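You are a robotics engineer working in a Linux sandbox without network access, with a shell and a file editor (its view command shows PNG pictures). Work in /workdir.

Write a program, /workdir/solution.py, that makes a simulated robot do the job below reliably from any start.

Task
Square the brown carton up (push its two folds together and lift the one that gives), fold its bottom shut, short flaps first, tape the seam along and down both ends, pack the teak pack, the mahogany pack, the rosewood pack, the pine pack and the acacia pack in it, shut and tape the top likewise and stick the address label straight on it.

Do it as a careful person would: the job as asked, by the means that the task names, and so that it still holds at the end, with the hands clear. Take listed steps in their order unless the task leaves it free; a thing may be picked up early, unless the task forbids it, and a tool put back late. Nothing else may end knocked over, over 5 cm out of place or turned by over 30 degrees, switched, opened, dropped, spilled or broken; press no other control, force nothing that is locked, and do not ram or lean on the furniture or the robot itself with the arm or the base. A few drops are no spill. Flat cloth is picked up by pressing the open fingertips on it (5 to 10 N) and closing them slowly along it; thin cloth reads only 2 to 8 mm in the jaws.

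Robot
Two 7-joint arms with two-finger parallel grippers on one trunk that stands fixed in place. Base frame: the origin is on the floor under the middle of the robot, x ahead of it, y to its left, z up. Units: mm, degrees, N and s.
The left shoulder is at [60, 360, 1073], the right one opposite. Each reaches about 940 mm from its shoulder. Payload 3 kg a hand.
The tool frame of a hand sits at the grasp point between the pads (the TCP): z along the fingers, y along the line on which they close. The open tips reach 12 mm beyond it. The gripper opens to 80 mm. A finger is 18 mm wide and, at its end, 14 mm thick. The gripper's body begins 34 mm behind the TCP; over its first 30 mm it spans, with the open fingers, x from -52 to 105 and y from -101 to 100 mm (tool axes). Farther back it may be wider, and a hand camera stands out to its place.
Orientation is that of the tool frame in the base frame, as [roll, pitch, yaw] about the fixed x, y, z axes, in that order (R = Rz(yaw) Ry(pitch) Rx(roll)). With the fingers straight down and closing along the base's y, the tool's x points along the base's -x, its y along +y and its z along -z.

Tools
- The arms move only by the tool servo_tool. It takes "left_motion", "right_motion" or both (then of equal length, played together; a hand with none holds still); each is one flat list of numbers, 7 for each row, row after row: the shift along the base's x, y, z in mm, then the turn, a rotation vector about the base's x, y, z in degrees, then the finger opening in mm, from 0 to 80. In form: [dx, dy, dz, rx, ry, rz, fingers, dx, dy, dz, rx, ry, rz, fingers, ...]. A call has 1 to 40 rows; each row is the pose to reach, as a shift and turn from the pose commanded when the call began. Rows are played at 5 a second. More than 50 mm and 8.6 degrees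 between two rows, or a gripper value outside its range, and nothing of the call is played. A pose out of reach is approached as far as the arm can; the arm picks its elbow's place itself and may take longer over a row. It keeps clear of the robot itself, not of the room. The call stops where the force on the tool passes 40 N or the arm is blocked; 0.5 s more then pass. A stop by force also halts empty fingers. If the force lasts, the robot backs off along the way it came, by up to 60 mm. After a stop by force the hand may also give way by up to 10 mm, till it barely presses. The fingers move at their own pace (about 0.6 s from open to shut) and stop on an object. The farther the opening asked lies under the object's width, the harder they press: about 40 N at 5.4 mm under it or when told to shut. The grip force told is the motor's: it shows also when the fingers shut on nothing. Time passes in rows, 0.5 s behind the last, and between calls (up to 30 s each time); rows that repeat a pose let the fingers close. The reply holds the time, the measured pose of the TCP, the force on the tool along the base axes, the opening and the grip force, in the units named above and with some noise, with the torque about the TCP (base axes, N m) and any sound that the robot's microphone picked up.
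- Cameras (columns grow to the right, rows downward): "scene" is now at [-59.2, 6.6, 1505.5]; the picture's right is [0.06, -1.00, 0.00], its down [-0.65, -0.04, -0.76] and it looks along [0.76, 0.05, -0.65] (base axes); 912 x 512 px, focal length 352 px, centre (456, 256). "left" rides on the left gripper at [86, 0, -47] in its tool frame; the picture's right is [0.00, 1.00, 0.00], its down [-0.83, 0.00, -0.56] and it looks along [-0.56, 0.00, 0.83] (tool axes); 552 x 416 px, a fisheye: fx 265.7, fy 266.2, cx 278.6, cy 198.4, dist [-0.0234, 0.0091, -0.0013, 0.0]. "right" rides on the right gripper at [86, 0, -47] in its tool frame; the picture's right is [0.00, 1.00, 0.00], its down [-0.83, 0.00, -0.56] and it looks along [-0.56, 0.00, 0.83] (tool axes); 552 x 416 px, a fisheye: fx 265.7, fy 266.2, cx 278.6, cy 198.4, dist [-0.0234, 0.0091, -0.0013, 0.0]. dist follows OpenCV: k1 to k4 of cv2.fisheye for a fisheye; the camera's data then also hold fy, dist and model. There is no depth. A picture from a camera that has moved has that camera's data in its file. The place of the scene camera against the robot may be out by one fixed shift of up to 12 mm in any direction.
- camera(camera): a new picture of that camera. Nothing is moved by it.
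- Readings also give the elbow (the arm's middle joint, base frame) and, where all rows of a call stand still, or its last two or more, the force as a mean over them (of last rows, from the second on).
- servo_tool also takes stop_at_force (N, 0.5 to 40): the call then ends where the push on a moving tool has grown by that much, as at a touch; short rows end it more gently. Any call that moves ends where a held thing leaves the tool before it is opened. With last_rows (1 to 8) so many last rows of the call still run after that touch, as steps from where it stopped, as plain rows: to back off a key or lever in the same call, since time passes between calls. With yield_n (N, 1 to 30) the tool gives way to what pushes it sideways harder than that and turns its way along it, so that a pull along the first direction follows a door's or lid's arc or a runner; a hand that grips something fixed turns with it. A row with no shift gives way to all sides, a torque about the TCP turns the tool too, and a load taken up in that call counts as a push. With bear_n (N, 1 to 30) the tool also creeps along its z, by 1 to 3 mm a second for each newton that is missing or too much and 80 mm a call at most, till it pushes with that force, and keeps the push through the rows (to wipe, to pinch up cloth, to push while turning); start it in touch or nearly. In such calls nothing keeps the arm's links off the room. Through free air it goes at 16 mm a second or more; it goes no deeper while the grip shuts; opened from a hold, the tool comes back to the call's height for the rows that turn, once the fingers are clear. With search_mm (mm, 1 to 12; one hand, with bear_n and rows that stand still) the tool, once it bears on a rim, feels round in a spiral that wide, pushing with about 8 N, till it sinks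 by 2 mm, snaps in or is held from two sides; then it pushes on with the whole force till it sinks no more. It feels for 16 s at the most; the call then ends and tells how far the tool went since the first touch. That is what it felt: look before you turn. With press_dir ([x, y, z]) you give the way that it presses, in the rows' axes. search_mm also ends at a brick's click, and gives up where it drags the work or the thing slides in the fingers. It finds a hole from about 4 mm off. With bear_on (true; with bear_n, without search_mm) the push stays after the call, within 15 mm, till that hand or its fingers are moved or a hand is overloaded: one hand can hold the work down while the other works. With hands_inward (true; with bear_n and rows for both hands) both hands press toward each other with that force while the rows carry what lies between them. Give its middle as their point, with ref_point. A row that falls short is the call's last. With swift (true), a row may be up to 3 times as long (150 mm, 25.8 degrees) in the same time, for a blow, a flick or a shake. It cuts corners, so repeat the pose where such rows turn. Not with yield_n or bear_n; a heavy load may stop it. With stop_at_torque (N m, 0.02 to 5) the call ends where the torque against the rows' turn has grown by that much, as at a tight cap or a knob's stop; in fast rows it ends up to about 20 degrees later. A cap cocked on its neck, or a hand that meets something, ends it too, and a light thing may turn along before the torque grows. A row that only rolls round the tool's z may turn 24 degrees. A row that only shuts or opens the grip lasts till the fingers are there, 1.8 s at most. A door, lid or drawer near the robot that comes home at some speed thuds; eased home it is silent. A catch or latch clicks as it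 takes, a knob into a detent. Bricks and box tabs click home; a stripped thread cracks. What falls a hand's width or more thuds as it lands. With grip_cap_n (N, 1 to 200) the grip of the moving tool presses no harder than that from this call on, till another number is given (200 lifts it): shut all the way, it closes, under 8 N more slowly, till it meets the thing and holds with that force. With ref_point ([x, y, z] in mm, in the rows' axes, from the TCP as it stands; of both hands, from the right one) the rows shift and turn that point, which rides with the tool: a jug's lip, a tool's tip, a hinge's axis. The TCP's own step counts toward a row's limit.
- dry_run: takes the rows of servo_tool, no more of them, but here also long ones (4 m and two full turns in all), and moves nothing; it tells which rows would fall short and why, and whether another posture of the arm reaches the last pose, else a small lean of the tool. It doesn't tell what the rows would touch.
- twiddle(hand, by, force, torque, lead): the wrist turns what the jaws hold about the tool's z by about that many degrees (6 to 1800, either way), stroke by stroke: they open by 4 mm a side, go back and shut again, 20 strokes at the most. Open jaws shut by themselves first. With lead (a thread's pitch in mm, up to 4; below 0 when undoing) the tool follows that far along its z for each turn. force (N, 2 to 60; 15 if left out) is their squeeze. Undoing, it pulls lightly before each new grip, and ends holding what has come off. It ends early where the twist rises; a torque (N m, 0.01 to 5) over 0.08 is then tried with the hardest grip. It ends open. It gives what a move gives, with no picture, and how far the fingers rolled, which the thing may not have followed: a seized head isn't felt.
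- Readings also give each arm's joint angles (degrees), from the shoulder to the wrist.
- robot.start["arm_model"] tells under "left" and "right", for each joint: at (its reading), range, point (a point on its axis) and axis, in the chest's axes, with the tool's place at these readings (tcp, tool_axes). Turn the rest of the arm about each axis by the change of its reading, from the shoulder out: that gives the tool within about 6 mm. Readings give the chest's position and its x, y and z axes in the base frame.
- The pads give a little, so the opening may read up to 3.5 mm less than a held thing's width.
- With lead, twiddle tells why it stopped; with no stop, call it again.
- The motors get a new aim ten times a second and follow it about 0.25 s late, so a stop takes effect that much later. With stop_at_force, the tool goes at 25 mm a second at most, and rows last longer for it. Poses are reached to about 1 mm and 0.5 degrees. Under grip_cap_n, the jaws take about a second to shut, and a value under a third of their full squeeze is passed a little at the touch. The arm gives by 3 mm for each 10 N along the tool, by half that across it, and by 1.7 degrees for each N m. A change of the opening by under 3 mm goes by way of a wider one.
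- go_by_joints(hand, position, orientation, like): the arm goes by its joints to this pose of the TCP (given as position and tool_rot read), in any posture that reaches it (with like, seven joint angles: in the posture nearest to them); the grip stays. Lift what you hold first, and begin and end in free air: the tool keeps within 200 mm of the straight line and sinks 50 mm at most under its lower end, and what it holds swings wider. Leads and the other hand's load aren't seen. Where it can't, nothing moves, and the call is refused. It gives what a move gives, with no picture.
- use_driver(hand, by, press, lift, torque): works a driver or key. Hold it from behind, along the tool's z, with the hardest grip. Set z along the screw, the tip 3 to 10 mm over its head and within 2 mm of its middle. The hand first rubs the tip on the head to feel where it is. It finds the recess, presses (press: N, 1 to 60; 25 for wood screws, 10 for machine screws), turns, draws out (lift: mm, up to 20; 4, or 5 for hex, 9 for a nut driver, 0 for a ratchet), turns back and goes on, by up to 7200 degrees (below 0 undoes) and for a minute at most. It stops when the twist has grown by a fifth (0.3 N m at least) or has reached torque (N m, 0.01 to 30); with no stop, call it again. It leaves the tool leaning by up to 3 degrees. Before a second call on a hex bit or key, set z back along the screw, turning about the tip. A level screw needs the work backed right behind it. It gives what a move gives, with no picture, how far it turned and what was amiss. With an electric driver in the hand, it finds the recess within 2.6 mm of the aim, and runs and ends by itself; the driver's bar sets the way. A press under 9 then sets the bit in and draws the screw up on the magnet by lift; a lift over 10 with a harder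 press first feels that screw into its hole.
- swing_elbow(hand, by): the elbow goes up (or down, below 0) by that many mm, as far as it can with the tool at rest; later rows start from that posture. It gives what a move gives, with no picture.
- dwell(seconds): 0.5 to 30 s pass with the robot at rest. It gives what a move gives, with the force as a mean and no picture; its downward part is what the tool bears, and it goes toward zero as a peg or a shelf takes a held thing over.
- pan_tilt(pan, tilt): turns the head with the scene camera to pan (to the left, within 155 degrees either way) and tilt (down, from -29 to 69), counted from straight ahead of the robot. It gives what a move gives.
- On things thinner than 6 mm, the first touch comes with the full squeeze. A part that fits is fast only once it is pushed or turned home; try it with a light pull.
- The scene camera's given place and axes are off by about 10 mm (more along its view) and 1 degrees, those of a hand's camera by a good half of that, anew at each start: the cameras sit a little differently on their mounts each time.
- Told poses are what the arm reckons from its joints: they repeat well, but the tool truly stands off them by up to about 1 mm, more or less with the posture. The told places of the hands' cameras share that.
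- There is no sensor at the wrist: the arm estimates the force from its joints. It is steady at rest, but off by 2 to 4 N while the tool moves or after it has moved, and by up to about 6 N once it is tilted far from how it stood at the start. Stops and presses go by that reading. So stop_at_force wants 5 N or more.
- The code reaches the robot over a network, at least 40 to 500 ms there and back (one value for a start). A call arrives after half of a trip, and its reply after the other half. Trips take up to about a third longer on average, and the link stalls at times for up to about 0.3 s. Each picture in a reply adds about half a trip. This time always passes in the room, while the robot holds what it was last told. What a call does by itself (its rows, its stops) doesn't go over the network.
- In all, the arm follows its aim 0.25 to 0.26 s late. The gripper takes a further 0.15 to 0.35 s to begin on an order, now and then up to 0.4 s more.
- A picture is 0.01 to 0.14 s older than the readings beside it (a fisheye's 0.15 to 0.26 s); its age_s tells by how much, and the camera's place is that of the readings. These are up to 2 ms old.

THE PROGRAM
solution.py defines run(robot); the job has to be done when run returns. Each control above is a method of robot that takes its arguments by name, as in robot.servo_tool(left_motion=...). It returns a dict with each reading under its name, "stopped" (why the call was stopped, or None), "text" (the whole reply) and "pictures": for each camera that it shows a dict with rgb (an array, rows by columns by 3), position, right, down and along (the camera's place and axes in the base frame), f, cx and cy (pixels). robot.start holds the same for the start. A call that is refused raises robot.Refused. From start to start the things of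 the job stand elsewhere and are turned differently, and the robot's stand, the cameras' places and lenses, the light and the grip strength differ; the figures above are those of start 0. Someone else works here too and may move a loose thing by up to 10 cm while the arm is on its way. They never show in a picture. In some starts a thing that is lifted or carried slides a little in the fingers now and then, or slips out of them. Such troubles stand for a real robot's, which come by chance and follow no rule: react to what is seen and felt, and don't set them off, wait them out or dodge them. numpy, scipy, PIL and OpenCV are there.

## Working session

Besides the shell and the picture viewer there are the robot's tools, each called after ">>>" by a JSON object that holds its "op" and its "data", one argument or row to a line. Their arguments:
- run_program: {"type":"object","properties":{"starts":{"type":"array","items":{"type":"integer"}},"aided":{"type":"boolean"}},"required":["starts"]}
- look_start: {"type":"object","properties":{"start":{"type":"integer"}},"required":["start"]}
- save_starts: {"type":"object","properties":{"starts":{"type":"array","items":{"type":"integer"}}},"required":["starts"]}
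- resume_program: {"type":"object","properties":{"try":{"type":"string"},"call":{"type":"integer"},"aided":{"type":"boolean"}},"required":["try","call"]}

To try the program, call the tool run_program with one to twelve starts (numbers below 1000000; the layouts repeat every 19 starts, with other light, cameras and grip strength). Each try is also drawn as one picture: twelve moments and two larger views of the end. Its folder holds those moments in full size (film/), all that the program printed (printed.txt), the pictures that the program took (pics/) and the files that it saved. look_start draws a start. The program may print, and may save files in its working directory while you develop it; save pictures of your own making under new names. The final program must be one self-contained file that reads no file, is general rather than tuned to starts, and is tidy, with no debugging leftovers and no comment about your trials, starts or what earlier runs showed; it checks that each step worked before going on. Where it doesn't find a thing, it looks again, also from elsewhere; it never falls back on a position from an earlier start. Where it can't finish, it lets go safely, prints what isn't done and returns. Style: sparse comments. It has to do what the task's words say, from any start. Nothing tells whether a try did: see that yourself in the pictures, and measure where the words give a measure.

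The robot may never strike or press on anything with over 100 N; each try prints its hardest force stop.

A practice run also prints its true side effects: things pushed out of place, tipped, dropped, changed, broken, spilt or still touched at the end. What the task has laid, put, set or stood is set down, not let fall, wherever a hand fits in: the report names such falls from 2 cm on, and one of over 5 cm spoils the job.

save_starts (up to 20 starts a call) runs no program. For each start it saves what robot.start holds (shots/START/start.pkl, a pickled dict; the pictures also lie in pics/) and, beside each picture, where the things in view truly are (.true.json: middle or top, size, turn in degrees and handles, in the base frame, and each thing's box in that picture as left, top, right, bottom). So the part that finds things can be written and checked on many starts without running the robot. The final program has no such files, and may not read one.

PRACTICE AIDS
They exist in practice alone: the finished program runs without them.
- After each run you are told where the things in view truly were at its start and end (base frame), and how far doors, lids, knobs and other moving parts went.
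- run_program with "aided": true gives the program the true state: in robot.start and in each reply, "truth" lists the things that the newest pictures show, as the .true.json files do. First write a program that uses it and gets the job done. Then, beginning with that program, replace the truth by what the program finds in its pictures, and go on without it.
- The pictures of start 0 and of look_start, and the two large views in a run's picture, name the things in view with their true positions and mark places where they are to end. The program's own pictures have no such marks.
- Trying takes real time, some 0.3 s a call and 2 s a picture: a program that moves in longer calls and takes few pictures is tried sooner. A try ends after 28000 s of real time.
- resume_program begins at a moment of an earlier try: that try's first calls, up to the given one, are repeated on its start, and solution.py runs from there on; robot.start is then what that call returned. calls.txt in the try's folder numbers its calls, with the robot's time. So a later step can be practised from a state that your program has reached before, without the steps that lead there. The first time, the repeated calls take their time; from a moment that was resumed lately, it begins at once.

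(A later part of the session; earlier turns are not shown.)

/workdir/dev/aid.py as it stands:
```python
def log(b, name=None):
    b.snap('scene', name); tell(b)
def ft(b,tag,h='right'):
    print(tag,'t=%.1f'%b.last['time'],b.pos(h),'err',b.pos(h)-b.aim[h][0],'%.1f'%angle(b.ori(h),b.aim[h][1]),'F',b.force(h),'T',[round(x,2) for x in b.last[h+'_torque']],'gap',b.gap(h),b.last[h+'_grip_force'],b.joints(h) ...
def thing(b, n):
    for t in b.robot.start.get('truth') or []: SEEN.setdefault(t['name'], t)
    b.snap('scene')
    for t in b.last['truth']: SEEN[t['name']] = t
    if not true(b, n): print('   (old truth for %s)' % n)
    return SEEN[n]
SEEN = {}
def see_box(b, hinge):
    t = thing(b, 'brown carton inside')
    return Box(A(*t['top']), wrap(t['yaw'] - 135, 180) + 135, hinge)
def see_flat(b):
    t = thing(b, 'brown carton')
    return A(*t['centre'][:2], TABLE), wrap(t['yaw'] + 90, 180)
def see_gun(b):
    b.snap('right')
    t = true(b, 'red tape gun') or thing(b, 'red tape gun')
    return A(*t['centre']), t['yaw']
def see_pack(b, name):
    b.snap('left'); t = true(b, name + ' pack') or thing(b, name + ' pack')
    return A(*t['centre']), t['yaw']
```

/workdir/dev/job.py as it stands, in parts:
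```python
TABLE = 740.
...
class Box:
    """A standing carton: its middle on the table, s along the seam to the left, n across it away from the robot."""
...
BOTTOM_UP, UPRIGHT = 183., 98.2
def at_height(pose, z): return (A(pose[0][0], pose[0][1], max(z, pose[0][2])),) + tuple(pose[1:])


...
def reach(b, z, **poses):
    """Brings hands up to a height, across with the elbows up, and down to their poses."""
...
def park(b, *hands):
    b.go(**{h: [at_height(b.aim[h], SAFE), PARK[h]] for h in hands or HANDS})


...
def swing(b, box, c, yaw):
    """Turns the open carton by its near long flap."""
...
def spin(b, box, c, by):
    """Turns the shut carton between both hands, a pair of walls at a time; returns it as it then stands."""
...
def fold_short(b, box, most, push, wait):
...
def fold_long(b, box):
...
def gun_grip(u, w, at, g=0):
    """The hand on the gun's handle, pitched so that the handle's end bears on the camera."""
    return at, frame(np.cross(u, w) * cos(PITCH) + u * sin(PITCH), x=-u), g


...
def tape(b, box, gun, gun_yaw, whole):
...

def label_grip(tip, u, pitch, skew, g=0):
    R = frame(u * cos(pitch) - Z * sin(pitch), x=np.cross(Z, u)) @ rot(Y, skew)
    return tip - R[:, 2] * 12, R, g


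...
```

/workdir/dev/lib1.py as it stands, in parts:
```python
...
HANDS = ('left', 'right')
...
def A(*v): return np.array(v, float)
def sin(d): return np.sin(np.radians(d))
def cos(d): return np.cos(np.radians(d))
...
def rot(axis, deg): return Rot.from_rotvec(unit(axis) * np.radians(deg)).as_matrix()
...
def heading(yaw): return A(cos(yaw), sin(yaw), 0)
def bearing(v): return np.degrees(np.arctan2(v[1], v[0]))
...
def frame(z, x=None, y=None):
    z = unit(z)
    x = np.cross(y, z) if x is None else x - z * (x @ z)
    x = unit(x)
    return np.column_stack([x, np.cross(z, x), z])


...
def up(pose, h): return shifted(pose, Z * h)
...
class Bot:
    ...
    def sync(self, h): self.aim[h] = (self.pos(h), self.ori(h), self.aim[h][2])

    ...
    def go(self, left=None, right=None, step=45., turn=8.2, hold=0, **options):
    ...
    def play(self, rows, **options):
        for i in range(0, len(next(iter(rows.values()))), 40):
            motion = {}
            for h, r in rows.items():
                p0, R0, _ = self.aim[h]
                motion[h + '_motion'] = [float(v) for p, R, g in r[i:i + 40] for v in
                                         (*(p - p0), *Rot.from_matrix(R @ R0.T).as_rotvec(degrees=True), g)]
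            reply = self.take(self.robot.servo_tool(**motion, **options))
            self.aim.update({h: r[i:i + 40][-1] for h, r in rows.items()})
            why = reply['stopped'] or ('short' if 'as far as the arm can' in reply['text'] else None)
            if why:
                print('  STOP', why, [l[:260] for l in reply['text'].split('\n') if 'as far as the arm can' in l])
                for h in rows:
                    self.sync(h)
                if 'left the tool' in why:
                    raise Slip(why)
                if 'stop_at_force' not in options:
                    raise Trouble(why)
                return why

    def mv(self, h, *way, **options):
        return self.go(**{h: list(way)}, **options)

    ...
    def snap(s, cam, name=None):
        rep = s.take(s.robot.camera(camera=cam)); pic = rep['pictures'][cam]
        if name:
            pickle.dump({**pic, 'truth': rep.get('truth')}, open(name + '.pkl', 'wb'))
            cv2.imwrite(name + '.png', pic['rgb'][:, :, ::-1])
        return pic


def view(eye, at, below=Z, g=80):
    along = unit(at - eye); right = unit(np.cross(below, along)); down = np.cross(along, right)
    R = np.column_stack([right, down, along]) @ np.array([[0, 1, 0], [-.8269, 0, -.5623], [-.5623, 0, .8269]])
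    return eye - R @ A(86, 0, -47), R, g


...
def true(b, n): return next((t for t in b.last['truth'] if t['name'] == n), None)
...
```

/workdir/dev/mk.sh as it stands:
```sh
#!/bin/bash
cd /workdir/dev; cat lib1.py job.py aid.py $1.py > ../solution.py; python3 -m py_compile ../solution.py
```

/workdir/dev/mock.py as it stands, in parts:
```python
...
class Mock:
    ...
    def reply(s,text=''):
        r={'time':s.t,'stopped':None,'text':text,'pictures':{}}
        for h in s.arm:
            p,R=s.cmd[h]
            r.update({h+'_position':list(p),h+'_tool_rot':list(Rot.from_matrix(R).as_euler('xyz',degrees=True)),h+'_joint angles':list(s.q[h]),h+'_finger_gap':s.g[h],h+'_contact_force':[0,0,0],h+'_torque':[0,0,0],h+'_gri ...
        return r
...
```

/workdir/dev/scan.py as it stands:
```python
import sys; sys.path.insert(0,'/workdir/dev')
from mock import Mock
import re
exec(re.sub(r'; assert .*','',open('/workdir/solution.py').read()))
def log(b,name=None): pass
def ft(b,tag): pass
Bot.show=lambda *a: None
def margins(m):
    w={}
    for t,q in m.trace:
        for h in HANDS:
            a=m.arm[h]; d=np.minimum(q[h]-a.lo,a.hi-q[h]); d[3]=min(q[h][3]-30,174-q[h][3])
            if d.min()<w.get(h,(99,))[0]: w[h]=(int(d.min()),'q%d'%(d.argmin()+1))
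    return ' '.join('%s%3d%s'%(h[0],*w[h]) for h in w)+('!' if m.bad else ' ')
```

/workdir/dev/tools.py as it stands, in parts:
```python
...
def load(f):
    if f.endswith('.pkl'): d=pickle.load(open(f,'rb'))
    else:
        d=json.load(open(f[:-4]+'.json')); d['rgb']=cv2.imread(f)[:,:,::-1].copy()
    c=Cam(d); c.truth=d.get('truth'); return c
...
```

```bash
cd /workdir/dev; python3 - <<'EOF' 2>/dev/null
exec(open('/workdir/dev/scan.py').read())
m=Mock(6); a=m.arm['right']
def pinch(tip,u,pitch,g,k=1):
    R=frame(u*cos(pitch)-Z*sin(pitch),x=k*np.cross(Z,u))
    return tip-R[:,2]*12,R,g
rng=np.random.default_rng(0)
for r in (580,690,800):
  for psi in (-40,-25,-12,0,15,35):
    u=heading(psi-8); P=pinch(A(60,-360,815)+heading(-8)*r-u*55,u,40,0,-1); out={}
    for i in range(60):
        s=A(rng.uniform(-70,70),rng.uniform(20,70),rng.uniform(-70,70),115,rng.uniform(-150,150),rng.uniform(-30,50),rng.uniform(-190,100))
        q,e1,e2=a.ik(P[0],P[1],s,50)
        if e1<1 and e2<.5 and q[1]>0 and a.fk(q)[3][3][2]>1080:
            mg=min(np.minimum(q-a.lo,a.hi-q).min(),abs(q[5])*1.5); k=q[5]>0
            if mg>out.get(k,(0,))[0]: out[k]=(int(mg),q.round().astype(int))
    print(r,psi,'neg',out.get(False),'pos',out.get(True))
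EOF
```

```text
580 -40 neg (19, array([ 69,  57, -49, 139,  52, -13, -55])) pos (40, array([  18,   23,  -16,  133, -106,   33,   62]))
580 -25 neg None pos (32, array([ -30,   23,   27,  138, -132,   39,   60]))
580 -12 neg None pos (15, array([ -73,   41,   60,  142, -149,   45,   39]))
580 0 neg None pos (8, array([  83,   80,  -69,  143,  156,   49, -172]))
580 15 neg None pos (13, array([-13,  20,   2, 137, 151,  28, 104]))
580 35 neg (13, array([ -86,   59,   60,  146,   -3,  -20, -165])) pos (16, array([-100,   79,   61,  130, -116,   11,  -74]))
690 -40 neg (10, array([  43,   63,  -40,   89,  146,  -23, -164])) pos (58, array([  -8,   34,    8,  114, -102,   39,   47]))
690 -25 neg (9, array([ 46,  55, -46, 128,  11, -24, -43])) pos (40, array([ -14,   33,    9,  117, -124,   29,   52]))
690 -12 neg None pos (22, array([ -48,   40,   40,  119, -142,   32,   40]))
690 0 neg None pos (16, array([  61,   68,  -64,  121,  148,   36, -183]))
690 15 neg None pos (14, array([ -75,   65,   58,  113, -150,   14,   -4]))
690 35 neg (17, array([ -62,   61,   39,  100, -121,  -16,  -39])) pos (9, array([  51,   80,  -73,  122,  140,   82, -199]))
800 -40 neg None pos (50, array([ -7,  48,   7,  91, -91,  37,  30]))
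800 -25 neg (17, array([ 35,  62, -40, 103,  28, -12, -62])) pos (46, array([ -32,   51,   32,   96, -117,   37,   27]))
800 -12 neg (9, array([ 18,  54, -27, 106,   4, -23, -63])) pos (35, array([ -36,   51,   31,   95, -129,   24,   26]))
800 0 neg (5, array([ -12,   51,    7,  107,    7,  -27, -100])) pos (27, array([ -51,   61,   45,   94, -136,   19,    9]))
800 15 neg (11, array([-33,  54,  21, 104, -24, -22, -98])) pos (24, array([  43,   73,  -63,  100,  137,   47, -184]))
800 35 neg (0, array([ -57,   66,   51,  101,   -1,    0, -157])) pos (15, array([  36,   79,  -69,   97,  134,   71, -194]))
```

```bash
cd /workdir/dev; python3 - <<'EOF'
s=open('job.py').read()
s=s[:s.index('def label_grip(')]+'''def label_grip(tip, u, pitch, side, skew, g=0):
    R = frame(u * cos(pitch) - Z * sin(pitch), x=side * np.cross(Z, u)) @ rot(Y, skew)
    return tip - R[:, 2] * 12, R, g


def take_label(b, at, yaw):
    """Pinches the label's free end, the fingers skewed so that they don't line up with the forearm."""
    u, off = heading(yaw), yaw - bearing(at - b.shoulder['right'])
    side = 1 if off > 4 else -1
    skew = max(0, .8 * (OFF - side * off))
    tip = at - u * 41

    def grip(back, z, g=0, pitch=38): return label_grip(tip - u * back + Z * z, u, pitch, side, skew, g)

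    reach(b, 950, right=grip(40, 130, 36, 75))
    b.mv('right', grip(40, 60, 36), grip(35, 1, 36))
    b.mv('right', grip(0, 1, 36), step=10, hold=1); ft(b, 'at')
    b.mv('right', grip(0, 8, 16), grip(0, 8), hold=3); ft(b, 'shut')
    b.mv('right', grip(3, 16), grip(10, 45), grip(20, 110), step=6); ft(b, 'lift')
    b.mv('right', grip(20, 200, 0, 75))
    return side, skew
OFF=32


def lay_label(b, box, side, skew):
    u, middle = box.s * side, box.top - box.n * 45

    def grip(t, pitch=85, g=0, back=0, z=0):
        hinge = middle + u * (57 - 85.5 * cos(t) - back) + Z * (85.5 * sin(t) + z)
        return label_grip(hinge - u * 12.5 * cos(pitch) + Z * 12.5 * sin(pitch), u, pitch, side, skew, g)

    reach(b, 1010, right=grip(85, z=25)); lab(b, 'l0')
    b.mv('right', grip(85), grip(78), grip(70), step=5, hold=1); lab(b, 'l1')
    b.mv('right', *[grip(t) for t in (62, 54, 46, 38)], step=5, hold=1); lab(b, 'l2')
    b.mv('right', *[grip(t) for t in (30, 22, 14, 7, 0)], step=5, hold=1); ft(b, 'laid'); lab(b, 'l3')
    b.mv('right', grip(0, g=20, back=-9), hold=4); ft(b, 'open'); lab(b, 'l4')
    b.mv('right', grip(0, g=50, back=-9), hold=4); ft(b, 'open'); lab(b, 'l5')
    b.mv('right', grip(0, g=80, back=-9), hold=4); ft(b, 'open'); lab(b, 'l6')
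    b.mv('right', up(b.aim['right'], 40), step=10, hold=1); lab(b, 'l7')
'''
open('job.py','w').write(s)
EOF
./mk.sh f5; python3 - <<'EOF'
exec(open('/workdir/dev/scan.py').read())
def lab(*a): pass
def ft(*a): pass
for r in (580,680,800):
  for psi in (-40,-25,-10,3,5,20,35):
    out=[]
    for cy in (-160,-50,150):
        m=Mock(6); b=Bot(m); park(b); m.trace.clear()
        sk=take_label(b,A(60,-360,815)+heading(-8)*r,psi-8); s1=margins(m)[-6:]; q6=min(abs(q['right'][5]) for t,q in m.trace); m.trace.clear()
        lay_label(b,Box(A(675,cy,0),180,UPRIGHT),*sk); out.append(margins(m)[-6:]+'%3d'%min(q['right'][5] for t,q in m.trace))
    print(r,psi,np.round(sk),s1,round(q6),out)
EOF
```

```text
580 -40 [-1  0]  28q4  24 [' 45q4  31', ' 44q4  35', ' -1q4  43']
580 -25 [-1.  6.]  28q4  21 [' 44q4  34', ' 43q4  39', '-22q4! 43']
580 -10 [-1. 18.]  27q4  25 [' 44q4  44', ' 43q4  48', '-22q4! 47']
580 3 [-1. 28.]  26q4  27 [' 42q4  48', ' 37q4  48', ' -8q4! 48']
580 5 [ 1. 22.]  27q4  26 [' 38q4  41', ' 38q4  41', '  0q4! 39']
580 20 [ 1. 10.]  28q4  22 [' 39q4  43', ' 39q4  43', ' -1q4! 42']
580 35 [1 0]  28q4  21 [' 39q4  40', ' 39q4  40', ' -2q4! 39']
680 -40 [-1  0]  31q4  17 [' 54q4  31', ' 56q4  35', ' -1q4  46']
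680 -25 [-1.  6.]  30q4  13 [' 56q4  34', ' 53q4  39', '  2q4! 46']
680 -10 [-1. 18.]  30q4  23 [' 60q4  44', ' 45q4  51', ' -3q4! 50']
680 3 [-1. 28.]  30q4  26 [' 55q4  51', ' 38q4  51', ' -6q4! 50']
680 5 [ 1. 22.]  30q4  23 [' 54q4  44', ' 42q4  43', ' -1q4! 42']
680 20 [ 1. 10.]  31q4  19 [' 56q4  46', ' 50q4  45', ' -1q4! 45']
680 35 [1 0]  31q4  19 [' 56q4  43', ' 55q4  43', ' -2q4! 43']
800 -40 [-1  0]  33q4  13 [' 54q4  31', ' 53q4  35', '-23q4! 56']
800 -25 [-1.  6.]  28q6  0 [' 56q4  35', ' 53q4  40', '-22q4! 55']
800 -10 [-1. 18.]  32q4  13 [' 57q4  44', ' 45q4  51', ' -2q4! 58']
800 3 [-1. 28.]  31q4  19 [' 56q4  54', ' 38q4  56', ' -7q4! 56']
800 5 [ 1. 22.]  32q4  14 [' 57q4  50', ' 42q4  49', ' -6q4! 48']
800 20 [ 1. 10.]  32q4  5 [' 55q4  53', ' 50q4  53', '  0q4! 52']
800 35 [1 0]  33q4  8 [' 55q4  52', ' 55q4  52', ' -2q4! 51']
```

```bash
cd /workdir/dev; cat >> aid.py <<'EOF'
def lab(b,tag,cam='left'):
    b.snap(cam,tag); t=true(b,'address label'); print('  ',tag,t and (t['centre'],t['yaw'],t['tilt'],t['foot_top_z']))
EOF
cat > f6.py <<'EOF'
def run(robot):
    b=Bot(robot); box=Box(A(677,-46,0),90,UPRIGHT)
    place=A(675,-50,TABLE)
    fold_short(b, box, 141, 5, 12)
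    swing(b, box, place, 0)
    box=see_box(b,UPRIGHT); print(box.c,box.yaw)
    fold_long(b, box)
    park(b,'right'); gun=see_gun(b)
    tape(b, box, *gun, True)
    box = spin(b, box, place, 180)
    tape(b, box, *gun, False)
    park(b); log(b,'closed')
    t=thing(b,'address label')
    k=take_label(b,A(*t['centre']),t['yaw']+90); print(k)
    reach(b,1050,left=view(box.top+A(0,170,80),box.top+A(0,-45,20)))
    lay_label(b,box,*k)
EOF
./mk.sh f6
```

```text
(no output)
```

>>> {"op": "resume_program", "data": {
  "try": "047_start6",
  "call": 346,
  "aided": true
}}

```text
start 6: the program crashed; ended at 652 s after 24 calls; force stops 0; side effects: none; picture: runs/052_start6/film.png
truly, at the start (base frame, mm): brown carton middle [730.0, 15.0, 742.0], turned -90.0 degrees; teak pack middle [581.0, 299.0, 754.0], turned 86.0 degrees; brown carton inside top [685.0, 15.0, 828.0], turned -90.0 degrees; mahogany pack middle [701.0, 301.0, 754.0], turned -25.0 degrees; rosewood pack middle [857.0, 191.0, 754.0], turned 138.0 degrees; pine pack middle [723.0, 445.0, 754.0], turned -167.0 degrees; acacia pack middle [824.0, 328.0, 754.0], turned 15.0 degrees; address label middle [725.0, -515.0, 815.0], turned -90.0 degrees; brown carton back bottom flap middle [636.0, -155.0, 752.0], turned to 0.0 degrees (shut 90.0, open 0.0); brown carton right bottom flap middle [640.0, -190.0, 745.0], turned to -0.0 degrees (shut 90.0, open 0.0); brown carton back wall middle [730.0, -155.0, 752.0], turned to 178.0 degrees (shut 90.0, open 0.0); brown carton front bottom flap middle [636.0, 15.0, 742.0], turned to 0.0 degrees (shut 90.0, open 0.0); brown carton left bottom flap middle [640.0, 50.0, 749.0], turned to 0.0 degrees (shut 90.0, open 0.0); brown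 carton back top flap middle [824.0, -155.0, 752.0], turned to 0.0 degrees (shut 90.0, open 0.0); brown carton left wall middle [730.0, 50.0, 749.0], turned to 2.0 degrees (shut 90.0, open 0.0); red tape gun middle [744.0, -363.0, 769.0], turned 5.0 degrees
truly, at the end (base frame, mm): brown carton middle [677.0, 40.0, 792.0], turned 0.0 degrees; teak pack middle [581.0, 300.0, 754.0], turned 86.0 degrees; brown carton inside top [677.0, -47.0, 748.0], turned 0.0 degrees; mahogany pack middle [701.0, 301.0, 754.0], turned -25.0 degrees; rosewood pack middle [857.0, 191.0, 754.0], turned 138.0 degrees; pine pack middle [723.0, 445.0, 754.0], turned -167.0 degrees; acacia pack middle [824.0, 328.0, 754.0], turned 15.0 degrees; address label middle [725.0, -515.0, 815.0], turned -90.0 degrees; brown carton front top flap middle [677.0, 8.0, 872.0], turned to 47.8 degrees (shut 90.0, open 0.0); brown carton back top flap middle [679.0, -102.0, 872.0], turned to 47.9 degrees (shut 90.0, open 0.0); brown carton right top flap middle [757.0, -47.0, 841.0], turned to 87.6 degrees (shut 90.0, open 0.0); brown carton left top flap middle [599.0, -47.0, 839.0], turned to 89.6 degrees (shut 90.0, open 0.0); brown carton left wall middle [556.0, -48.0, 792.0], turned to 89.4 degrees (shut 90.0, open 0.0); brown carton right wall middle [800.0, -47.0, 792.0], turned to 89.4 degrees (shut 90.0, open 0.0); brown carton back wall middle [679.0, -134.0, 792.0], turned to 90.6 degrees (shut 90.0, open 0.0); brown carton front bottom flap middle [677.0, -3.0, 742.0], turned to 90.0 degrees (shut 90.0, open 0.0)
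truly, parts that move: brown carton back bottom flap turns from 90 (shut) to 0 (open) degrees: 0 at the start, 0 to 90 on the way, 90 at the end; brown carton right bottom flap turns from 90 (shut) to 0 (open) degrees: -0 at the start, -0 to 89.7 on the way, 89.7 at the end; brown carton back wall turns from 90 (shut) to 0 (open) degrees: 178 at the start, 90.6 to 178 on the way, 90.6 at the end; brown carton front bottom flap turns from 90 (shut) to 0 (open) degrees: 0 at the start, 0 to 90 on the way, 90 at the end; brown carton left bottom flap turns from 90 (shut) to 0 (open) degrees: 0 at the start, 0 to 89.7 on the way, 89.7 at the end; brown carton back top flap turns from 90 (shut) to 0 (open) degrees: 0 at the start, 0 to 90.3 on the way, 47.9 at the end; brown carton left wall turns from 90 (shut) to 0 (open) degrees: 2 at the start, 2 to 89.4 on the way, 89.4 at the end; brown carton right top flap turns from 90 (shut) to 0 (open) degrees: -1.5 at the start, -1.5 to 142.9 on the way, 87.6 at the end
ight T 142.9
    T: C [590.0, -44.0, 792.0] yaw 90.0 tilt 90; back T 1.1; front T 0.5; in [677.0, -45.0, 748.0] 90.0; left T 89.7; left wall 89.4; right B 89.7; right T 86.9
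pinch t=627.6
    l [589.9 -46.3 908. ] err [-0.1 -0.3 -0.2] 0.2 F [ 0.9 -0.9  0.3] gap 3.2 20.7 [ 20  33  19  99 -13  51 -45] [581.  74. -53.]
    T: C [676.0, 39.0, 792.0] yaw 0.0 tilt 90; back T 1.0; front B 90.0; in [677.0, -48.0, 748.0] 0.0; left T 89.5; left wall 89.4; right T 86.7
[677. -48. 740.] 180.0
long ready t=638.9
    l [676.5  72.7 910.3] err [-0.5  0.2  0.2] 0.3 F [ 1.1 -0.6 -0.8] gap 59.8 0.1 [-10  35  34 106  17  36 -86] [557.  62. -85.]
    r [ 677.  -168.4  910. ] err [ 0.   0.1 -0.1] 0.1 F [ 3.2  0.1 -2.8] gap 60.0 0.0 [   5   27    7  109   38   45 -106] [538.  65. -93.]
long 45 t=642.0
    l [677.7   8.9 896. ] err [0.7 2.7 0.7] 0.4 F [-0.7  6.6  1.1] gap 59.8 0.1 [ -2  40  32 100  14  34 -80] [580.  60. -80.]
    r [ 677.5 -105.3  895.7] err [ 0.5 -3.1  0.4] 0.2 F [ 2.5 -7.7  1.9] gap 60.0 0.1 [  10   31    9  106   38   41 -101] [550.  62. -89.]
    T: C [677.0, 40.0, 792.0] yaw 0.0 tilt 90; back B 89.9; back T 43.9; front B 90.0; front T 44.8; in [678.0, -47.0, 748.0] 0.0; left T 89.5; left wall 89.4; right T 87.3
long 90 t=645.8
    l [678.2 -11.6 859.8] err [1.2 1.4 5.5] 0.4 F [0.  5.3 9.8] gap 59.8 0.2 [  1  45  30  97  13  31 -79] [591.  57. -80.]
    r [678.1 -84.5 859.5] err [ 1.1 -1.5  5.2] 0.2 F [ 2.3 -4.7  9.9] gap 60.0 0.0 [  11   36   10  104   38   37 -102] [558.  58. -89.]
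    T: C [677.0, 40.0, 792.0] yaw 0.0 tilt 90; back B 90.0; back T 90.3; front B 90.0; front T 90.3; in [678.0, -47.0, 748.0] 0.0; left T 90.0; right B 89.7; right T 90.0
    T: C [677.0, 40.0, 792.0] yaw 0.0 tilt 90; back B 90.0; back T 47.9; front T 47.8; in [677.0, -47.0, 748.0] 0.0; left T 89.6; left wall 89.4; right T 87.6
   (old truth for red tape gun)
Traceback (most recent call last):
  File "solution.py", line 621, in run
    park(b,'right'); gun=see_gun(b)
                         ~~~~~~~^^^
  File "solution.py", line 607, in see_gun
    t = true(b, 'red tape gun') or thing(b, 'red tape gun')
                                   ~~~~~^^^^^^^^^^^^^^^^^^^
  File "solution.py", line 597, in thing
    return SEEN[n]
           ~~~~^^^
KeyError: 'red tape gun'
```

```bash
cd /workdir/dev; grep -h "gun" ../runs/043_start6/printed.txt | head -5; sed -i "s/^    place=A(675,-50,TABLE)/    place=A(675,-50,TABLE); SEEN['red tape gun']={'centre':[740.5,-323.2,769],'yaw':5}; SEEN['address label']={'centre':[725,-515,815],'yaw':-90}/" f6.py; ./mk.sh f6
```

```text
gun t=162.4
   (old truth for red tape gun)
gun t=277.0
```

>>> {"op": "resume_program", "data": {
  "try": "047_start6",
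  "call": 346,
  "aided": true
}}

```text
start 6: the program crashed; ended at 698 s after 58 calls; force stops 1, the hardest at 52 N; side effects: sample carton back top is still touched; sample carton front top is still touched; sample gun is still touched; picture: runs/053_start6/film.png
truly, at the start (base frame, mm): brown carton middle [730.0, 15.0, 742.0], turned -90.0 degrees; teak pack middle [581.0, 299.0, 754.0], turned 86.0 degrees; brown carton inside top [685.0, 15.0, 828.0], turned -90.0 degrees; mahogany pack middle [701.0, 301.0, 754.0], turned -25.0 degrees; rosewood pack middle [857.0, 191.0, 754.0], turned 138.0 degrees; pine pack middle [723.0, 445.0, 754.0], turned -167.0 degrees; acacia pack middle [824.0, 328.0, 754.0], turned 15.0 degrees; address label middle [725.0, -515.0, 815.0], turned -90.0 degrees; brown carton back bottom flap middle [636.0, -155.0, 752.0], turned to 0.0 degrees (shut 90.0, open 0.0); brown carton right bottom flap middle [640.0, -190.0, 745.0], turned to -0.0 degrees (shut 90.0, open 0.0); brown carton back wall middle [730.0, -155.0, 752.0], turned to 178.0 degrees (shut 90.0, open 0.0); brown carton front bottom flap middle [636.0, 15.0, 742.0], turned to 0.0 degrees (shut 90.0, open 0.0); brown carton left bottom flap middle [640.0, 50.0, 749.0], turned to 0.0 degrees (shut 90.0, open 0.0); brown carton back top flap middle [824.0, -155.0, 752.0], turned to 0.0 degrees (shut 90.0, open 0.0); brown carton left wall middle [730.0, 50.0, 749.0], turned to 2.0 degrees (shut 90.0, open 0.0); red tape gun middle [744.0, -363.0, 769.0], turned 5.0 degrees
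truly, at the end (base frame, mm): brown carton middle [677.0, 38.0, 792.0], turned 0.0 degrees; teak pack middle [581.0, 300.0, 754.0], turned 86.0 degrees; brown carton inside top [677.0, -49.0, 748.0], turned 0.0 degrees; mahogany pack middle [701.0, 301.0, 754.0], turned -25.0 degrees; rosewood pack middle [857.0, 191.0, 754.0], turned 138.0 degrees; pine pack middle [723.0, 445.0, 754.0], turned -167.0 degrees; acacia pack middle [824.0, 328.0, 754.0], turned 15.0 degrees; address label middle [725.0, -515.0, 815.0], turned -90.0 degrees; brown carton left top flap middle [599.0, -49.0, 839.0], turned to 89.5 degrees (shut 90.0, open 0.0); red tape gun middle [632.0, -339.0, 769.0], turned 7.0 degrees; brown carton left wall middle [556.0, -49.0, 792.0], turned to 89.4 degrees (shut 90.0, open 0.0); brown carton front top flap middle [677.0, -5.0, 851.0], turned to 80.0 degrees (shut 90.0, open 0.0); brown carton back top flap middle [679.0, -93.0, 852.0], turned to 78.5 degrees (shut 90.0, open 0.0); brown carton left bottom flap middle [599.0, -49.0, 745.0], turned to 89.7 degrees (shut 90.0, open 0.0); brown carton back wall middle [679.0, -136.0, 792.0], turned to 90.6 degrees (shut 90.0, open 0.0); brown carton front bottom flap middle [677.0, -5.0, 742.0], turned to 90.0 degrees (shut 90.0, open 0.0)
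truly, parts that move: brown carton back bottom flap turns from 90 (shut) to 0 (open) degrees: 0 at the start, 0 to 90 on the way, 90 at the end; brown carton right bottom flap turns from 90 (shut) to 0 (open) degrees: -0 at the start, -0 to 89.7 on the way, 89.7 at the end; brown carton back wall turns from 90 (shut) to 0 (open) degrees: 178 at the start, 90.6 to 178 on the way, 90.6 at the end; brown carton front bottom flap turns from 90 (shut) to 0 (open) degrees: 0 at the start, 0 to 90 on the way, 90 at the end; brown carton left bottom flap turns from 90 (shut) to 0 (open) degrees: 0 at the start, 0 to 89.7 on the way, 89.7 at the end; brown carton back top flap turns from 90 (shut) to 0 (open) degrees: 0 at the start, 0 to 90.3 on the way, 78.5 at the end; brown carton left wall turns from 90 (shut) to 0 (open) degrees: 2 at the start, 2 to 89.4 on the way, 89.4 at the end; brown carton right top flap turns from 90 (shut) to 0 (open) degrees: -1.5 at the start, -1.5 to 142.9 on the way, 87.6 at the end
; right B 89.7; right T 90.0
    T: C [676.0, 39.0, 792.0] yaw 0.0 tilt 90; back B 90.0; back T 47.9; front T 47.8; in [676.0, -48.0, 748.0] 0.0; left T 89.6; left wall 89.4; right T 87.6
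   (old truth for red tape gun)
   (old truth for red tape gun)
gun t=670.3
    l [581.7 -50.5 860. ] err [ 0.2 -1.5  8.5] 0.4 F [-1.8  0.2 15. ] gap 78.5 0.0 [ 60  34 -25 114 -54  12  93] [504.  34.  71.]
    r [ 703.7 -343.1  769.7] err [-0.4  0.3  0.7] 0.4 F [ 0.1 -1.1  1.9] gap 23.2 21.3 [ -2  41   3 116  -1   4  -4] [513.  28.  -6.]
  STOP stopped in row 10 (right hand): the held thing left the tool; the commanded pose is now the measured one []
slipped t=674.7
    r [ 650.6 -295.2 1083.7] err [0. 0. 0.] 0.0 F [ 0.8 -1.5 -2.1] gap 0.0 15.2 [  0  -1   6 124   6  38   1] [478.  62.   3.]
     ['heard: thud']
   (old truth for red tape gun)
gun t=685.1
    l [581.6 -50.9 863.8] err [ 0.1 -1.9 12.3] 0.6 F [-0.7 -0.9  7.1] gap 79.5 0.1 [ 60  33 -25 115 -54  12  93] [503.  34.  71.]
    r [ 703.3 -342.4  769.7] err [-0.8  1.   0.7] 0.3 F [ 1.7 -0.5  2.8] gap 22.0 20.4 [ -1  41   2 117  -1   3  -4] [511.  27.  -5.]
  STOP stopped in row 12 (right hand): the held thing left the tool; the commanded pose is now the measured one []
slipped t=689.7
    r [ 653.  -287.1 1083.7] err [0. 0. 0.] 0.0 F [ 1.1 -1.1 -2.2] gap 0.0 13.2 [  0   0   5 122  20  41   2] [482.  63.   9.]
     ['heard: thud']
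   (old truth for red tape gun)
  STOP stopped in row 6 (right hand): the force on the tool passed its limit at 52 N (the readings are from after the stop); the commanded pose is now the measured one []
Traceback (most recent call last):
  File "solution.py", line 622, in run
    tape(b, box, *gun, True)
    ~~~~^^^^^^^^^^^^^^^^^^^^
  File "solution.py", line 428, in tape
    b.go(right=P, step=12, hold=1)
    ~~~~^^^^^^^^^^^^^^^^^^^^^^^^^^
  File "solution.py", line 116, in go
    return self.play({h: r + r[-1:] * hold for h, r in rows.items()}, **options)
           ~~~~~~~~~^^^^^^^^^^^^^^^^^^^^^^^^^^^^^^^^^^^^^^^^^^^^^^^^^^^^^^^^^^^^
  File "solution.py", line 135, in play
    raise Trouble(why)
<run_path>.Trouble: stopped in row 6 (right hand): the force on the tool passed its limit at 52 N (the readings are from after the stop); the commanded pose is now the measured one
```

```bash
cd /workdir; cut -c1-170 runs/043_start6/printed.txt | sed -n 1,200p | grep -v "T: C" | head -70; ls runs/043_start6 | head -30; python3 - <<'EOF'
import pickle,glob
for f in sorted(glob.glob('/workdir/runs/04[3-7]_start6/*.pkl')):
    d=pickle.load(open(f,'rb'))
    for t in d.get('truth') or []:
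        if 'gun' in t['name']: print(f[14:],t['centre'],t['yaw'])
EOF
```

```text
slide t=139.5
    r [ 700.  -384.2  786.6] err [-0.7 -0.3  0.6] 0.1 F [3.1 0.  0.2] gap 22.0 20.7 [ 22  44 -25 104  28  38 -25] [558.  59.  -7.]
gun t=162.4
    l [581.9 -48.7 944.1] err [ 0.4 -1.7  7.8] 0.4 F [ 0.2 -2.4 13.4] gap 78.2 0.1 [ 40  21  -1 116 -58  25  89] [496.  41.  64.]
    r [ 704.3 -343.5  769.9] err [-0.3 -0.3  0.9] 0.5 F [0.7 0.2 2.3] gap 22.0 21.5 [  5  41  -2 116  16   5 -16] [513.  29.  -5.]
start t=170.9 [ 762.2  -46.8 1132.5] err [-0.2  0.2  0.2] 0.2 F [ 3.3  1.1 -5.6] T [-0.04, 0.38, 0.5] gap 22.0 20.7 [18 32 -9 81 82 72 61] []
touch t=173.3 [ 762.   -47.6 1124.1] err [-0.4 -0.6  4.3] 0.2 F [3.9 1.  2. ] T [-0.09, 0.33, 0.53] gap 22.0 20.3 [18 32 -8 82 82 72 60] ['heard: rip']
half t=176.7 [ 662.9  -48.1 1123.8] err [ 0.5 -1.1  4. ] 0.5 F [6.1 0.8 2.5] T [0.15, 0.24, 0.6] gap 22.0 21.1 [ 21  15  -7 107  84  67  52] ['heard: rip, rip, rip']
side t=183.7
    l [685.9  10.8 943.5] err [-0.1 -1.   7.2] 0.4 F [-4.2  1.2 15. ] gap 59.5 0.1 [  6  34  21  98  41  41 -98] [578.  62. -86.]
    r [ 662.1  -48.1 1124. ] err [-0.3 -1.1  4.2] 0.4 F [4.1 2.  2. ] gap 22.0 20.8 [ 21  15  -7 107  84  67  52] [533.  70.  73.]
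edge t=187.3 [ 559.3  -47.8 1123.8] err [ 0.1 -0.8  4. ] 0.5 F [5.6 0.9 4. ] T [-0.03, 0.12, 0.63] gap 22.0 21.0 [ 22  -1  -4 127  86  62  48] ['heard: rip, rip']
round t=190.9 [359.7 -48.  953. ] err [-0.1 -1.  -0.3] 0.9 F [ 2.   1.  -5.7] T [0.2, 0.16, 0.27] gap 22.0 20.6 [ 27  -2   2 167 137  79 -79] []
wall t=192.5 [362.  -48.2 952.6] err [-2.8 -1.2 -0.7] 1.0 F [-4.6  1.3 -5.5] T [0.16, 0.25, 0.28] gap 22.0 21.4 [ 27  -2   2 167 136  79 -79] ['heard: rip']
down t=195.7 [361.9 -46.7 911.3] err [-2.9  0.3  0. ] 0.8 F [-4.4  0.7 -3.9] T [-0.07, 0.47, 0.56] gap 22.0 20.8 [ 26   9   2 164 136  84 -85] ['heard: rip']
cut -60 t=198.7 [406.1 -48.1 996.7] err [-0.1 -1.1  0.3] 0.4 F [ 1.4  0.6 -7.8] T [0.21, 0.11, 0.24] gap 22.8 21.0 [ 26 -10   2 160 126  60 -37] []
cut -50 t=200.3 [ 429.1  -47.4 1018.5] err [ 0.3 -0.4 -0.1] 0.2 F [ 1.   0.5 -6.3] T [0.05, 0.26, 0.17] gap 22.8 21.0 [ 26 -11   2 155 120  56 -20] []
cut -46 t=201.5 [ 438.6  -47.6 1026.3] err [-0.3 -0.6 -0.1] 0.3 F [ 1.6  1.5 -7.1] T [0.21, 0.37, 0.18] gap 22.8 21.1 [ 26 -11   1 153 116  55 -14] []
cut -42 t=202.7 [ 449.2  -47.7 1033.4] err [-0.3 -0.7 -0. ] 0.2 F [ 2.2  0.6 -7. ] T [0.08, 0.35, 0.41] gap 22.8 20.9 [ 25 -10   1 151 113  55  -7] []
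cut -38 t=203.9 [ 459.5  -47.4 1039.5] err [ 0.3 -0.4 -0.2] 0.3 F [ 0.1  0.7 -6.5] T [0.08, 0.25, 0.12] gap 22.8 21.4 [ 25 -10   0 149 110  55   0] []
away t=206.1 [ 448.7  -47.8 1160.6] err [-0.1 -0.8  0.8] 0.4 F [ 3.6  1.6 -7.3] T [0.1, 0.35, 0.36] gap 22.2 21.1 [ 25 -24   1 146  95  51  30] ['heard: snap']
rest t=216.3 [ 703.8 -344.3  770.3] err [-0.3 -0.9  0.3] 0.3 F [ 0.4 -1.3 -3.9] T [0.02, 0.29, 0.22] gap 22.0 21.0 [  6  41  -3 116  19   5 -19] []
spin t=227.4
    l [676.7  52.7 914.1] err [ 0.4  2.4 -0.8] 0.4 F [-0.1  5.5  0.6] gap 69.5 0.2 [ 19  33   7  97   4  47 -67] [590.  71. -67.]
    r [ 680.3 -143.9  915.4] err [ 0.6 -3.6  0.5] 0.4 F [ 1.5 -9.1 -0.1] gap 70.0 0.0 [ 14  28   4 104   8  46 -78] [561.  69. -76.]
spin t=241.0
    l [758.2  55.  914.9] err [ 2.9  3.  -0. ] 0.3 F [ 4.   6.6 -1.3] gap 69.5 0.0 [  16   51   10   64    0   68 -106] [ 683.   91. -107.]
    r [ 593.4 -154.6  913.3] err [-1.3 -2.6 -1.6] 0.3 F [-2.5 -6.5 -0.5] gap 70.0 0.1 [ 17  14   4 128   6  32 -36] [461.  56. -34.]
spin t=256.0
    l [736.6  27.5 915. ] err [2.6 2.6 0.1] 0.2 F [ 4.9  6.4 -0.9] gap 69.5 0.0 [  20   49    6   68    3   65 -105] [ 674.   89. -104.]
    r [ 614.7 -127.   914.3] err [-1.3 -2.1 -0.6] 0.1 F [-5.  -6.6 -0.9] gap 70.0 0.2 [ 18  18   5 121   4  34 -33] [491.  58. -32.]
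   (old truth for red tape gun)
gun t=277.0
    l [684.5   8.1 944.1] err [ 0.5 -0.9  7.8] 0.5 F [-2.5 -1.3 14.6] gap 59.5 0.3 [  15   32   10   98   49   43 -101] [576.  61. -85.]
    r [ 705.6 -344.9  769.7] err [-1.  -0.7  0.7] 0.3 F [ 1.9 -0.5  1.8] gap 22.0 21.0 [  4  41  -1 116  14   5 -15] [514.  29.  -5.]
start t=285.6 [ 640.9  -50.9 1132.5] err [-0.5 -0.3  0.2] 0.4 F [ 3.6  1.5 -6.8] T [0.22, 0.23, 0.35] gap 22.0 20.8 [ 21  11  -7 110  83  68  52] []
touch t=288.0 [ 640.8  -50.5 1123.8] err [-0.6  0.1  4. ] 0.4 F [4.4 1.3 1.8] T [0.37, 0.3, 0.43] gap 22.0 20.9 [ 21  12  -7 111  84  67  51] ['heard: rip']
edge t=291.0 [ 556.4  -52.2 1121. ] err [-1.8 -0.2  1.2] 0.9 F [ 1.7  1.2 -1.5] T [0.02, 0.74, 0.56] gap 22.0 21.2 [ 22  -1  -5 127  85  64  49] ['heard: rip, rip']
round t=294.6 [358.4 -56.2 953.3] err [-0.4 -0.7  0. ] 0.7 F [ 2.9  0.6 -5.4] T [0.05, 0.32, 0.39] gap 22.0 20.7 [ 24  -2   3 168 134  79 -79] []
wall t=296.2 [362.  -56.4 953.2] err [-1.8 -1.  -0.1] 1.1 F [-1.9  0.7 -6.1] T [0.06, 0.5, 0.36] gap 22.0 21.0 [ 24  -2   3 167 134  79 -78] ['heard: rip']
down t=299.4 [362.4 -55.7 910.9] err [-1.4 -0.3 -0.4] 0.9 F [-0.4 -0.1 -4.5] T [-0.18, 0.4, 0.47] gap 22.0 20.8 [ 23   9   2 164 133  84 -85] ['heard: rip, rip']
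cut -60 t=302.4 [405.1 -55.6 996.8] err [-0.2 -0.9  0.4] 0.2 F [ 2.8  2.  -7.5] T [0.06, 0.28, 0.46] gap 22.5 21.3 [ 24 -11   3 160 124  62 -36] []
cut -50 t=304.0 [ 427.2  -55.  1019.3] err [-0.7 -0.7  0.7] 0.3 F [ 0.5  1.2 -8.6] T [0.38, 0.28, 0.14] gap 22.5 21.2 [ 24 -12   2 156 117  58 -20] []
cut -46 t=305.2 [ 438.   -54.9 1026.4] err [ 0.1 -0.8  0. ] 0.3 F [ 1.1  1.2 -6.5] T [0.06, 0.35, 0.17] gap 22.5 21.0 [ 23 -11   2 154 114  58 -13] []
cut -42 t=306.4 [ 448.   -54.7 1033.2] err [-0.5 -0.7 -0.2] 0.4 F [ 1.9  1.4 -6.2] T [0.08, 0.41, 0.25] gap 22.5 21.4 [ 23 -11   2 152 111  56  -7] []
cut -38 t=307.7 [ 458.   -54.4 1039.8] err [-0.2 -0.6  0.1] 0.3 F [ 2.5  2.1 -5.7] T [-0.01, 0.43, 0.38] gap 22.5 21.0 [ 23 -10   1 150 108  57   0] []
away t=309.7 [ 447.7  -55.  1160.4] err [-0.2 -1.   0.6] 0.4 F [ 4.1  1.7 -8. ] T [0.35, 0.31, 0.43] gap 22.0 21.2 [ 25 -24   0 147  93  53  30] ['heard: snap']
rest t=319.9 [ 703.9 -343.7  769.9] err [-0.2 -0.3 -0.1] 0.2 F [ 1.3 -0.6 -2.9] T [-0.03, 0.45, 0.33] gap 22.0 21.2 [  6  41  -2 116  18   5 -19] []
spin t=331.1
    l [674.3  48.3 914.3] err [ 1.   3.  -0.6] 0.2 F [0.1 4.9 0. ] gap 69.5 0.0 [ 28  33  -3  97  12  48 -71] [590.  71. -66.]
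    r [ 676.7 -148.9  914.8] err [ 0.  -3.6 -0.1] 0.1 F [ 0.5 -7.5 -0.5] gap 70.0 0.1 [ 13  27   4 105   8  46 -79] [558.  69. -77.]
spin t=344.5
    l [758.2  55.4 915.1] err [2.9 3.4 0.2] 0.2 F [ 4.2  7.2 -0.7] gap 69.5 0.5 [  21   51    2   63    7   68 -109] [ 683.   92. -107.]
    r [ 593.9 -154.7  914.7] err [-0.8 -2.7 -0.2] 0.4 F [-3.4 -7.2  0.9] gap 70.0 0.1 [ 17  14   4 127   6  32 -36] [463.  56. -34.]
held t=361.3
    l [677.1  87.  879.8] err [ 1.3  5.8 -0.2] 0.3 F [-1.7  9.1  1.6] gap 20.2 0.3 [  5  39   7 114 122  71 -70] [504.  62. -50.]
    r [ 680.9 -187.9  879.8] err [ 0.5 -6.8 -0.2] 0.5 F [  3.6 -11.2  -0.8] gap 20.2 0.1 [-15  40  16 115 106  72 -68] [497.  72. -46.]
rolled t=365.3
    l [723.5  87.1 839.9] err [ 1.5  5.9 -0.5] 0.2 F [-1.2  8.6 -0.5] gap 20.5 0.1 [ 9 50  2 89 79 64 46] [602.  70.  67.]
    r [ 723.1 -188.3  839.7] err [ 1.1 -7.1 -0.7] 0.3 F [ 2.9 -9.5 -1.7] gap 20.2 0.1 [-6 48  9 92 68 66 45] [594.  78.  63.]
down t=367.1
    l [723.8  87.9 824.5] err [1.8 6.7 0.1] 0.2 F [-1.   9.7  1.6] gap 20.5 0.2 [ 9 51  2 88 79 63 45] [605.  70.  66.]
    r [ 723.9 -187.3  827.7] err [ 1.9 -6.1  3.3] 0.4 F [ 3.3 -8.6  4.5] gap 20.2 0.5 [-6 50  9 91 68 66 44] [598.  77.  62.]
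held t=380.9
    l [696.8  86.8 879.9] err [ 1.7  5.6 -0.6] 0.2 F [-0.6  8.2  1.4] gap 20.8 1.1 [  4  41   8 110 120  70 -68] [523.  63. -47.]
    r [ 695.8 -188.2  880.6] err [ 0.7 -7.   0.1] 0.4 F [ 1.9 -9.8  0.1] gap 20.0 0.1 [-13  41  15 113 107  71 -67] [508.  71. -45.]
rolled t=384.9
    l [728.6  87.2 829.5] err [ 1.6  6.  -0.7] 0.6 F [-1.6  9.1  0.2] gap 20.5 0.7 [ 8 51  3 87 78 63 46] [607.  70.  67.]
    r [ 727.6 -188.2  829.7] err [ 0.6 -7.  -0.5] 0.1 F [ 2.8 -8.  -1.4] gap 20.2 0.2 [-6 50  9 90 68 66 45] [601.  78.  63.]
down t=386.7
calls.txt
film
film.png
pics
printed.txt
solution.py
taped0.pkl
taped0.png
taped1.pkl
taped1.png
043_start6/taped0.pkl [741.0, -324.0, 769.0] 5.0
043_start6/taped1.pkl [743.0, -324.0, 769.0] 5.0
044_start6/cut.pkl [481.0, -47.0, 1124.0] -1.0
044_start6/side.pkl [526.0, -298.0, 1156.0] -2.0
```

View /workdir/runs/053_start6/film.png

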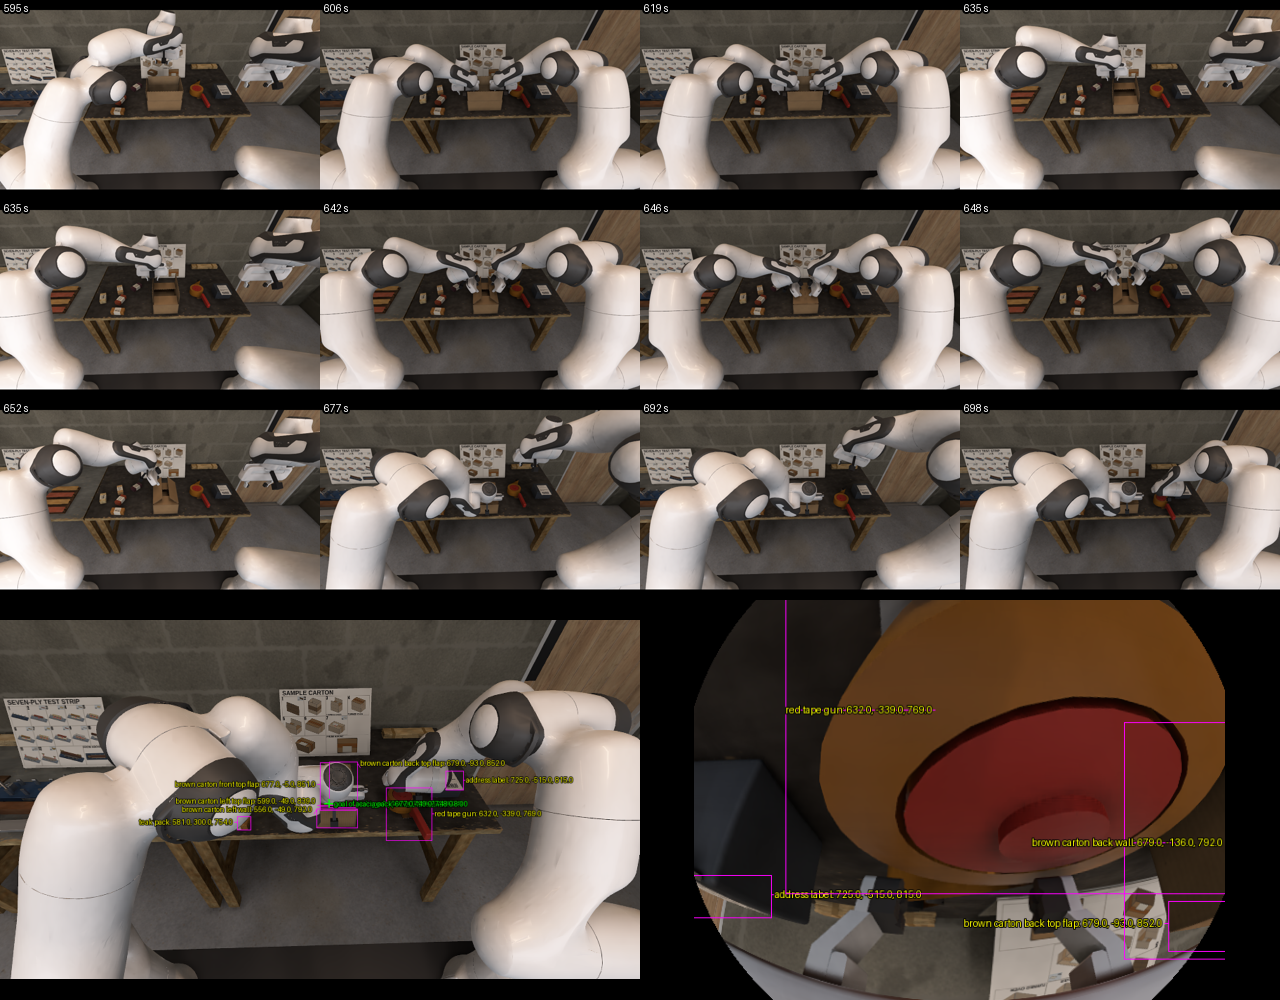

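```bash
cd /workdir/dev
grep -n "" ../runs/053_start6/calls.txt | sed -n '368,392p' | cut -d: -f2 | tr '\n' ';'
python3 - <<'EOF'
s=open('lib1.py').read()
s=s.replace("""                for h in rows:
                    self.sync(h)""","""                for h in HANDS if reply['stopped'] else rows:
                    self.sync(h)""")
open('lib1.py','w').write(s)
EOF
cat > f7.py <<'EOF'
def run(robot):
    b=Bot(robot); box=Box(A(677,-46,0),90,UPRIGHT)
    park(b); b.snap('right','g0'); print(true(b,'red tape gun')); b.snap('scene'); print(true(b,'red tape gun'))
    u, w = heading(5), heading(-85)
    P = gun_grip(u, w, A(740.5,-323.2,769) - u * 38 + w * 17, 50)
    reach(b, 950, right=up(P, 70)); b.snap('right','g1'); print(true(b,'red tape gun'))
    b.go(right=P, step=12, hold=1); b.snap('right','g2'); ft(b,'at')
    b.grip('right', 0, hold=3); ft(b,'gun'); b.snap('right','g3')
    b.mv('right', up(P, 60)[:2], step=10); ft(b,'60'); b.snap('right','g4')
    b.mv('right', at_height(P, 960)[:2]); ft(b,'960'); b.snap('right','g5')
    b.mv('right', (A(650,-298,1083),P[1])); ft(b,'1083'); b.snap('right','g6')
EOF
./mk.sh f7
```

```text
368 652.1 s servo_tool;369 652.2 s camera;370 652.4 s camera;371 653.3 s servo_tool;372 654.4 s swing_elbow;373 657.4 s servo_tool;374 658.6 s swing_elbow;375 659.6 s servo_tool;376 661.9 s servo_tool;377 662.0 s camera;378 662.1 s camera;379 664.4 s servo_tool;380 665.3 s swing_elbow;381 666.5 s servo_tool;382 668.5 s servo_tool;383 670.3 s servo_tool;384 672.2 s servo_tool;385 674.7 s servo_tool;386 676.3 s servo_tool;387 677.1 s servo_tool;388 677.2 s camera;389 677.3 s camera;390 679.0 s servo_tool;391 679.9 s swing_elbow;392 681.1 s servo_tool;
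```

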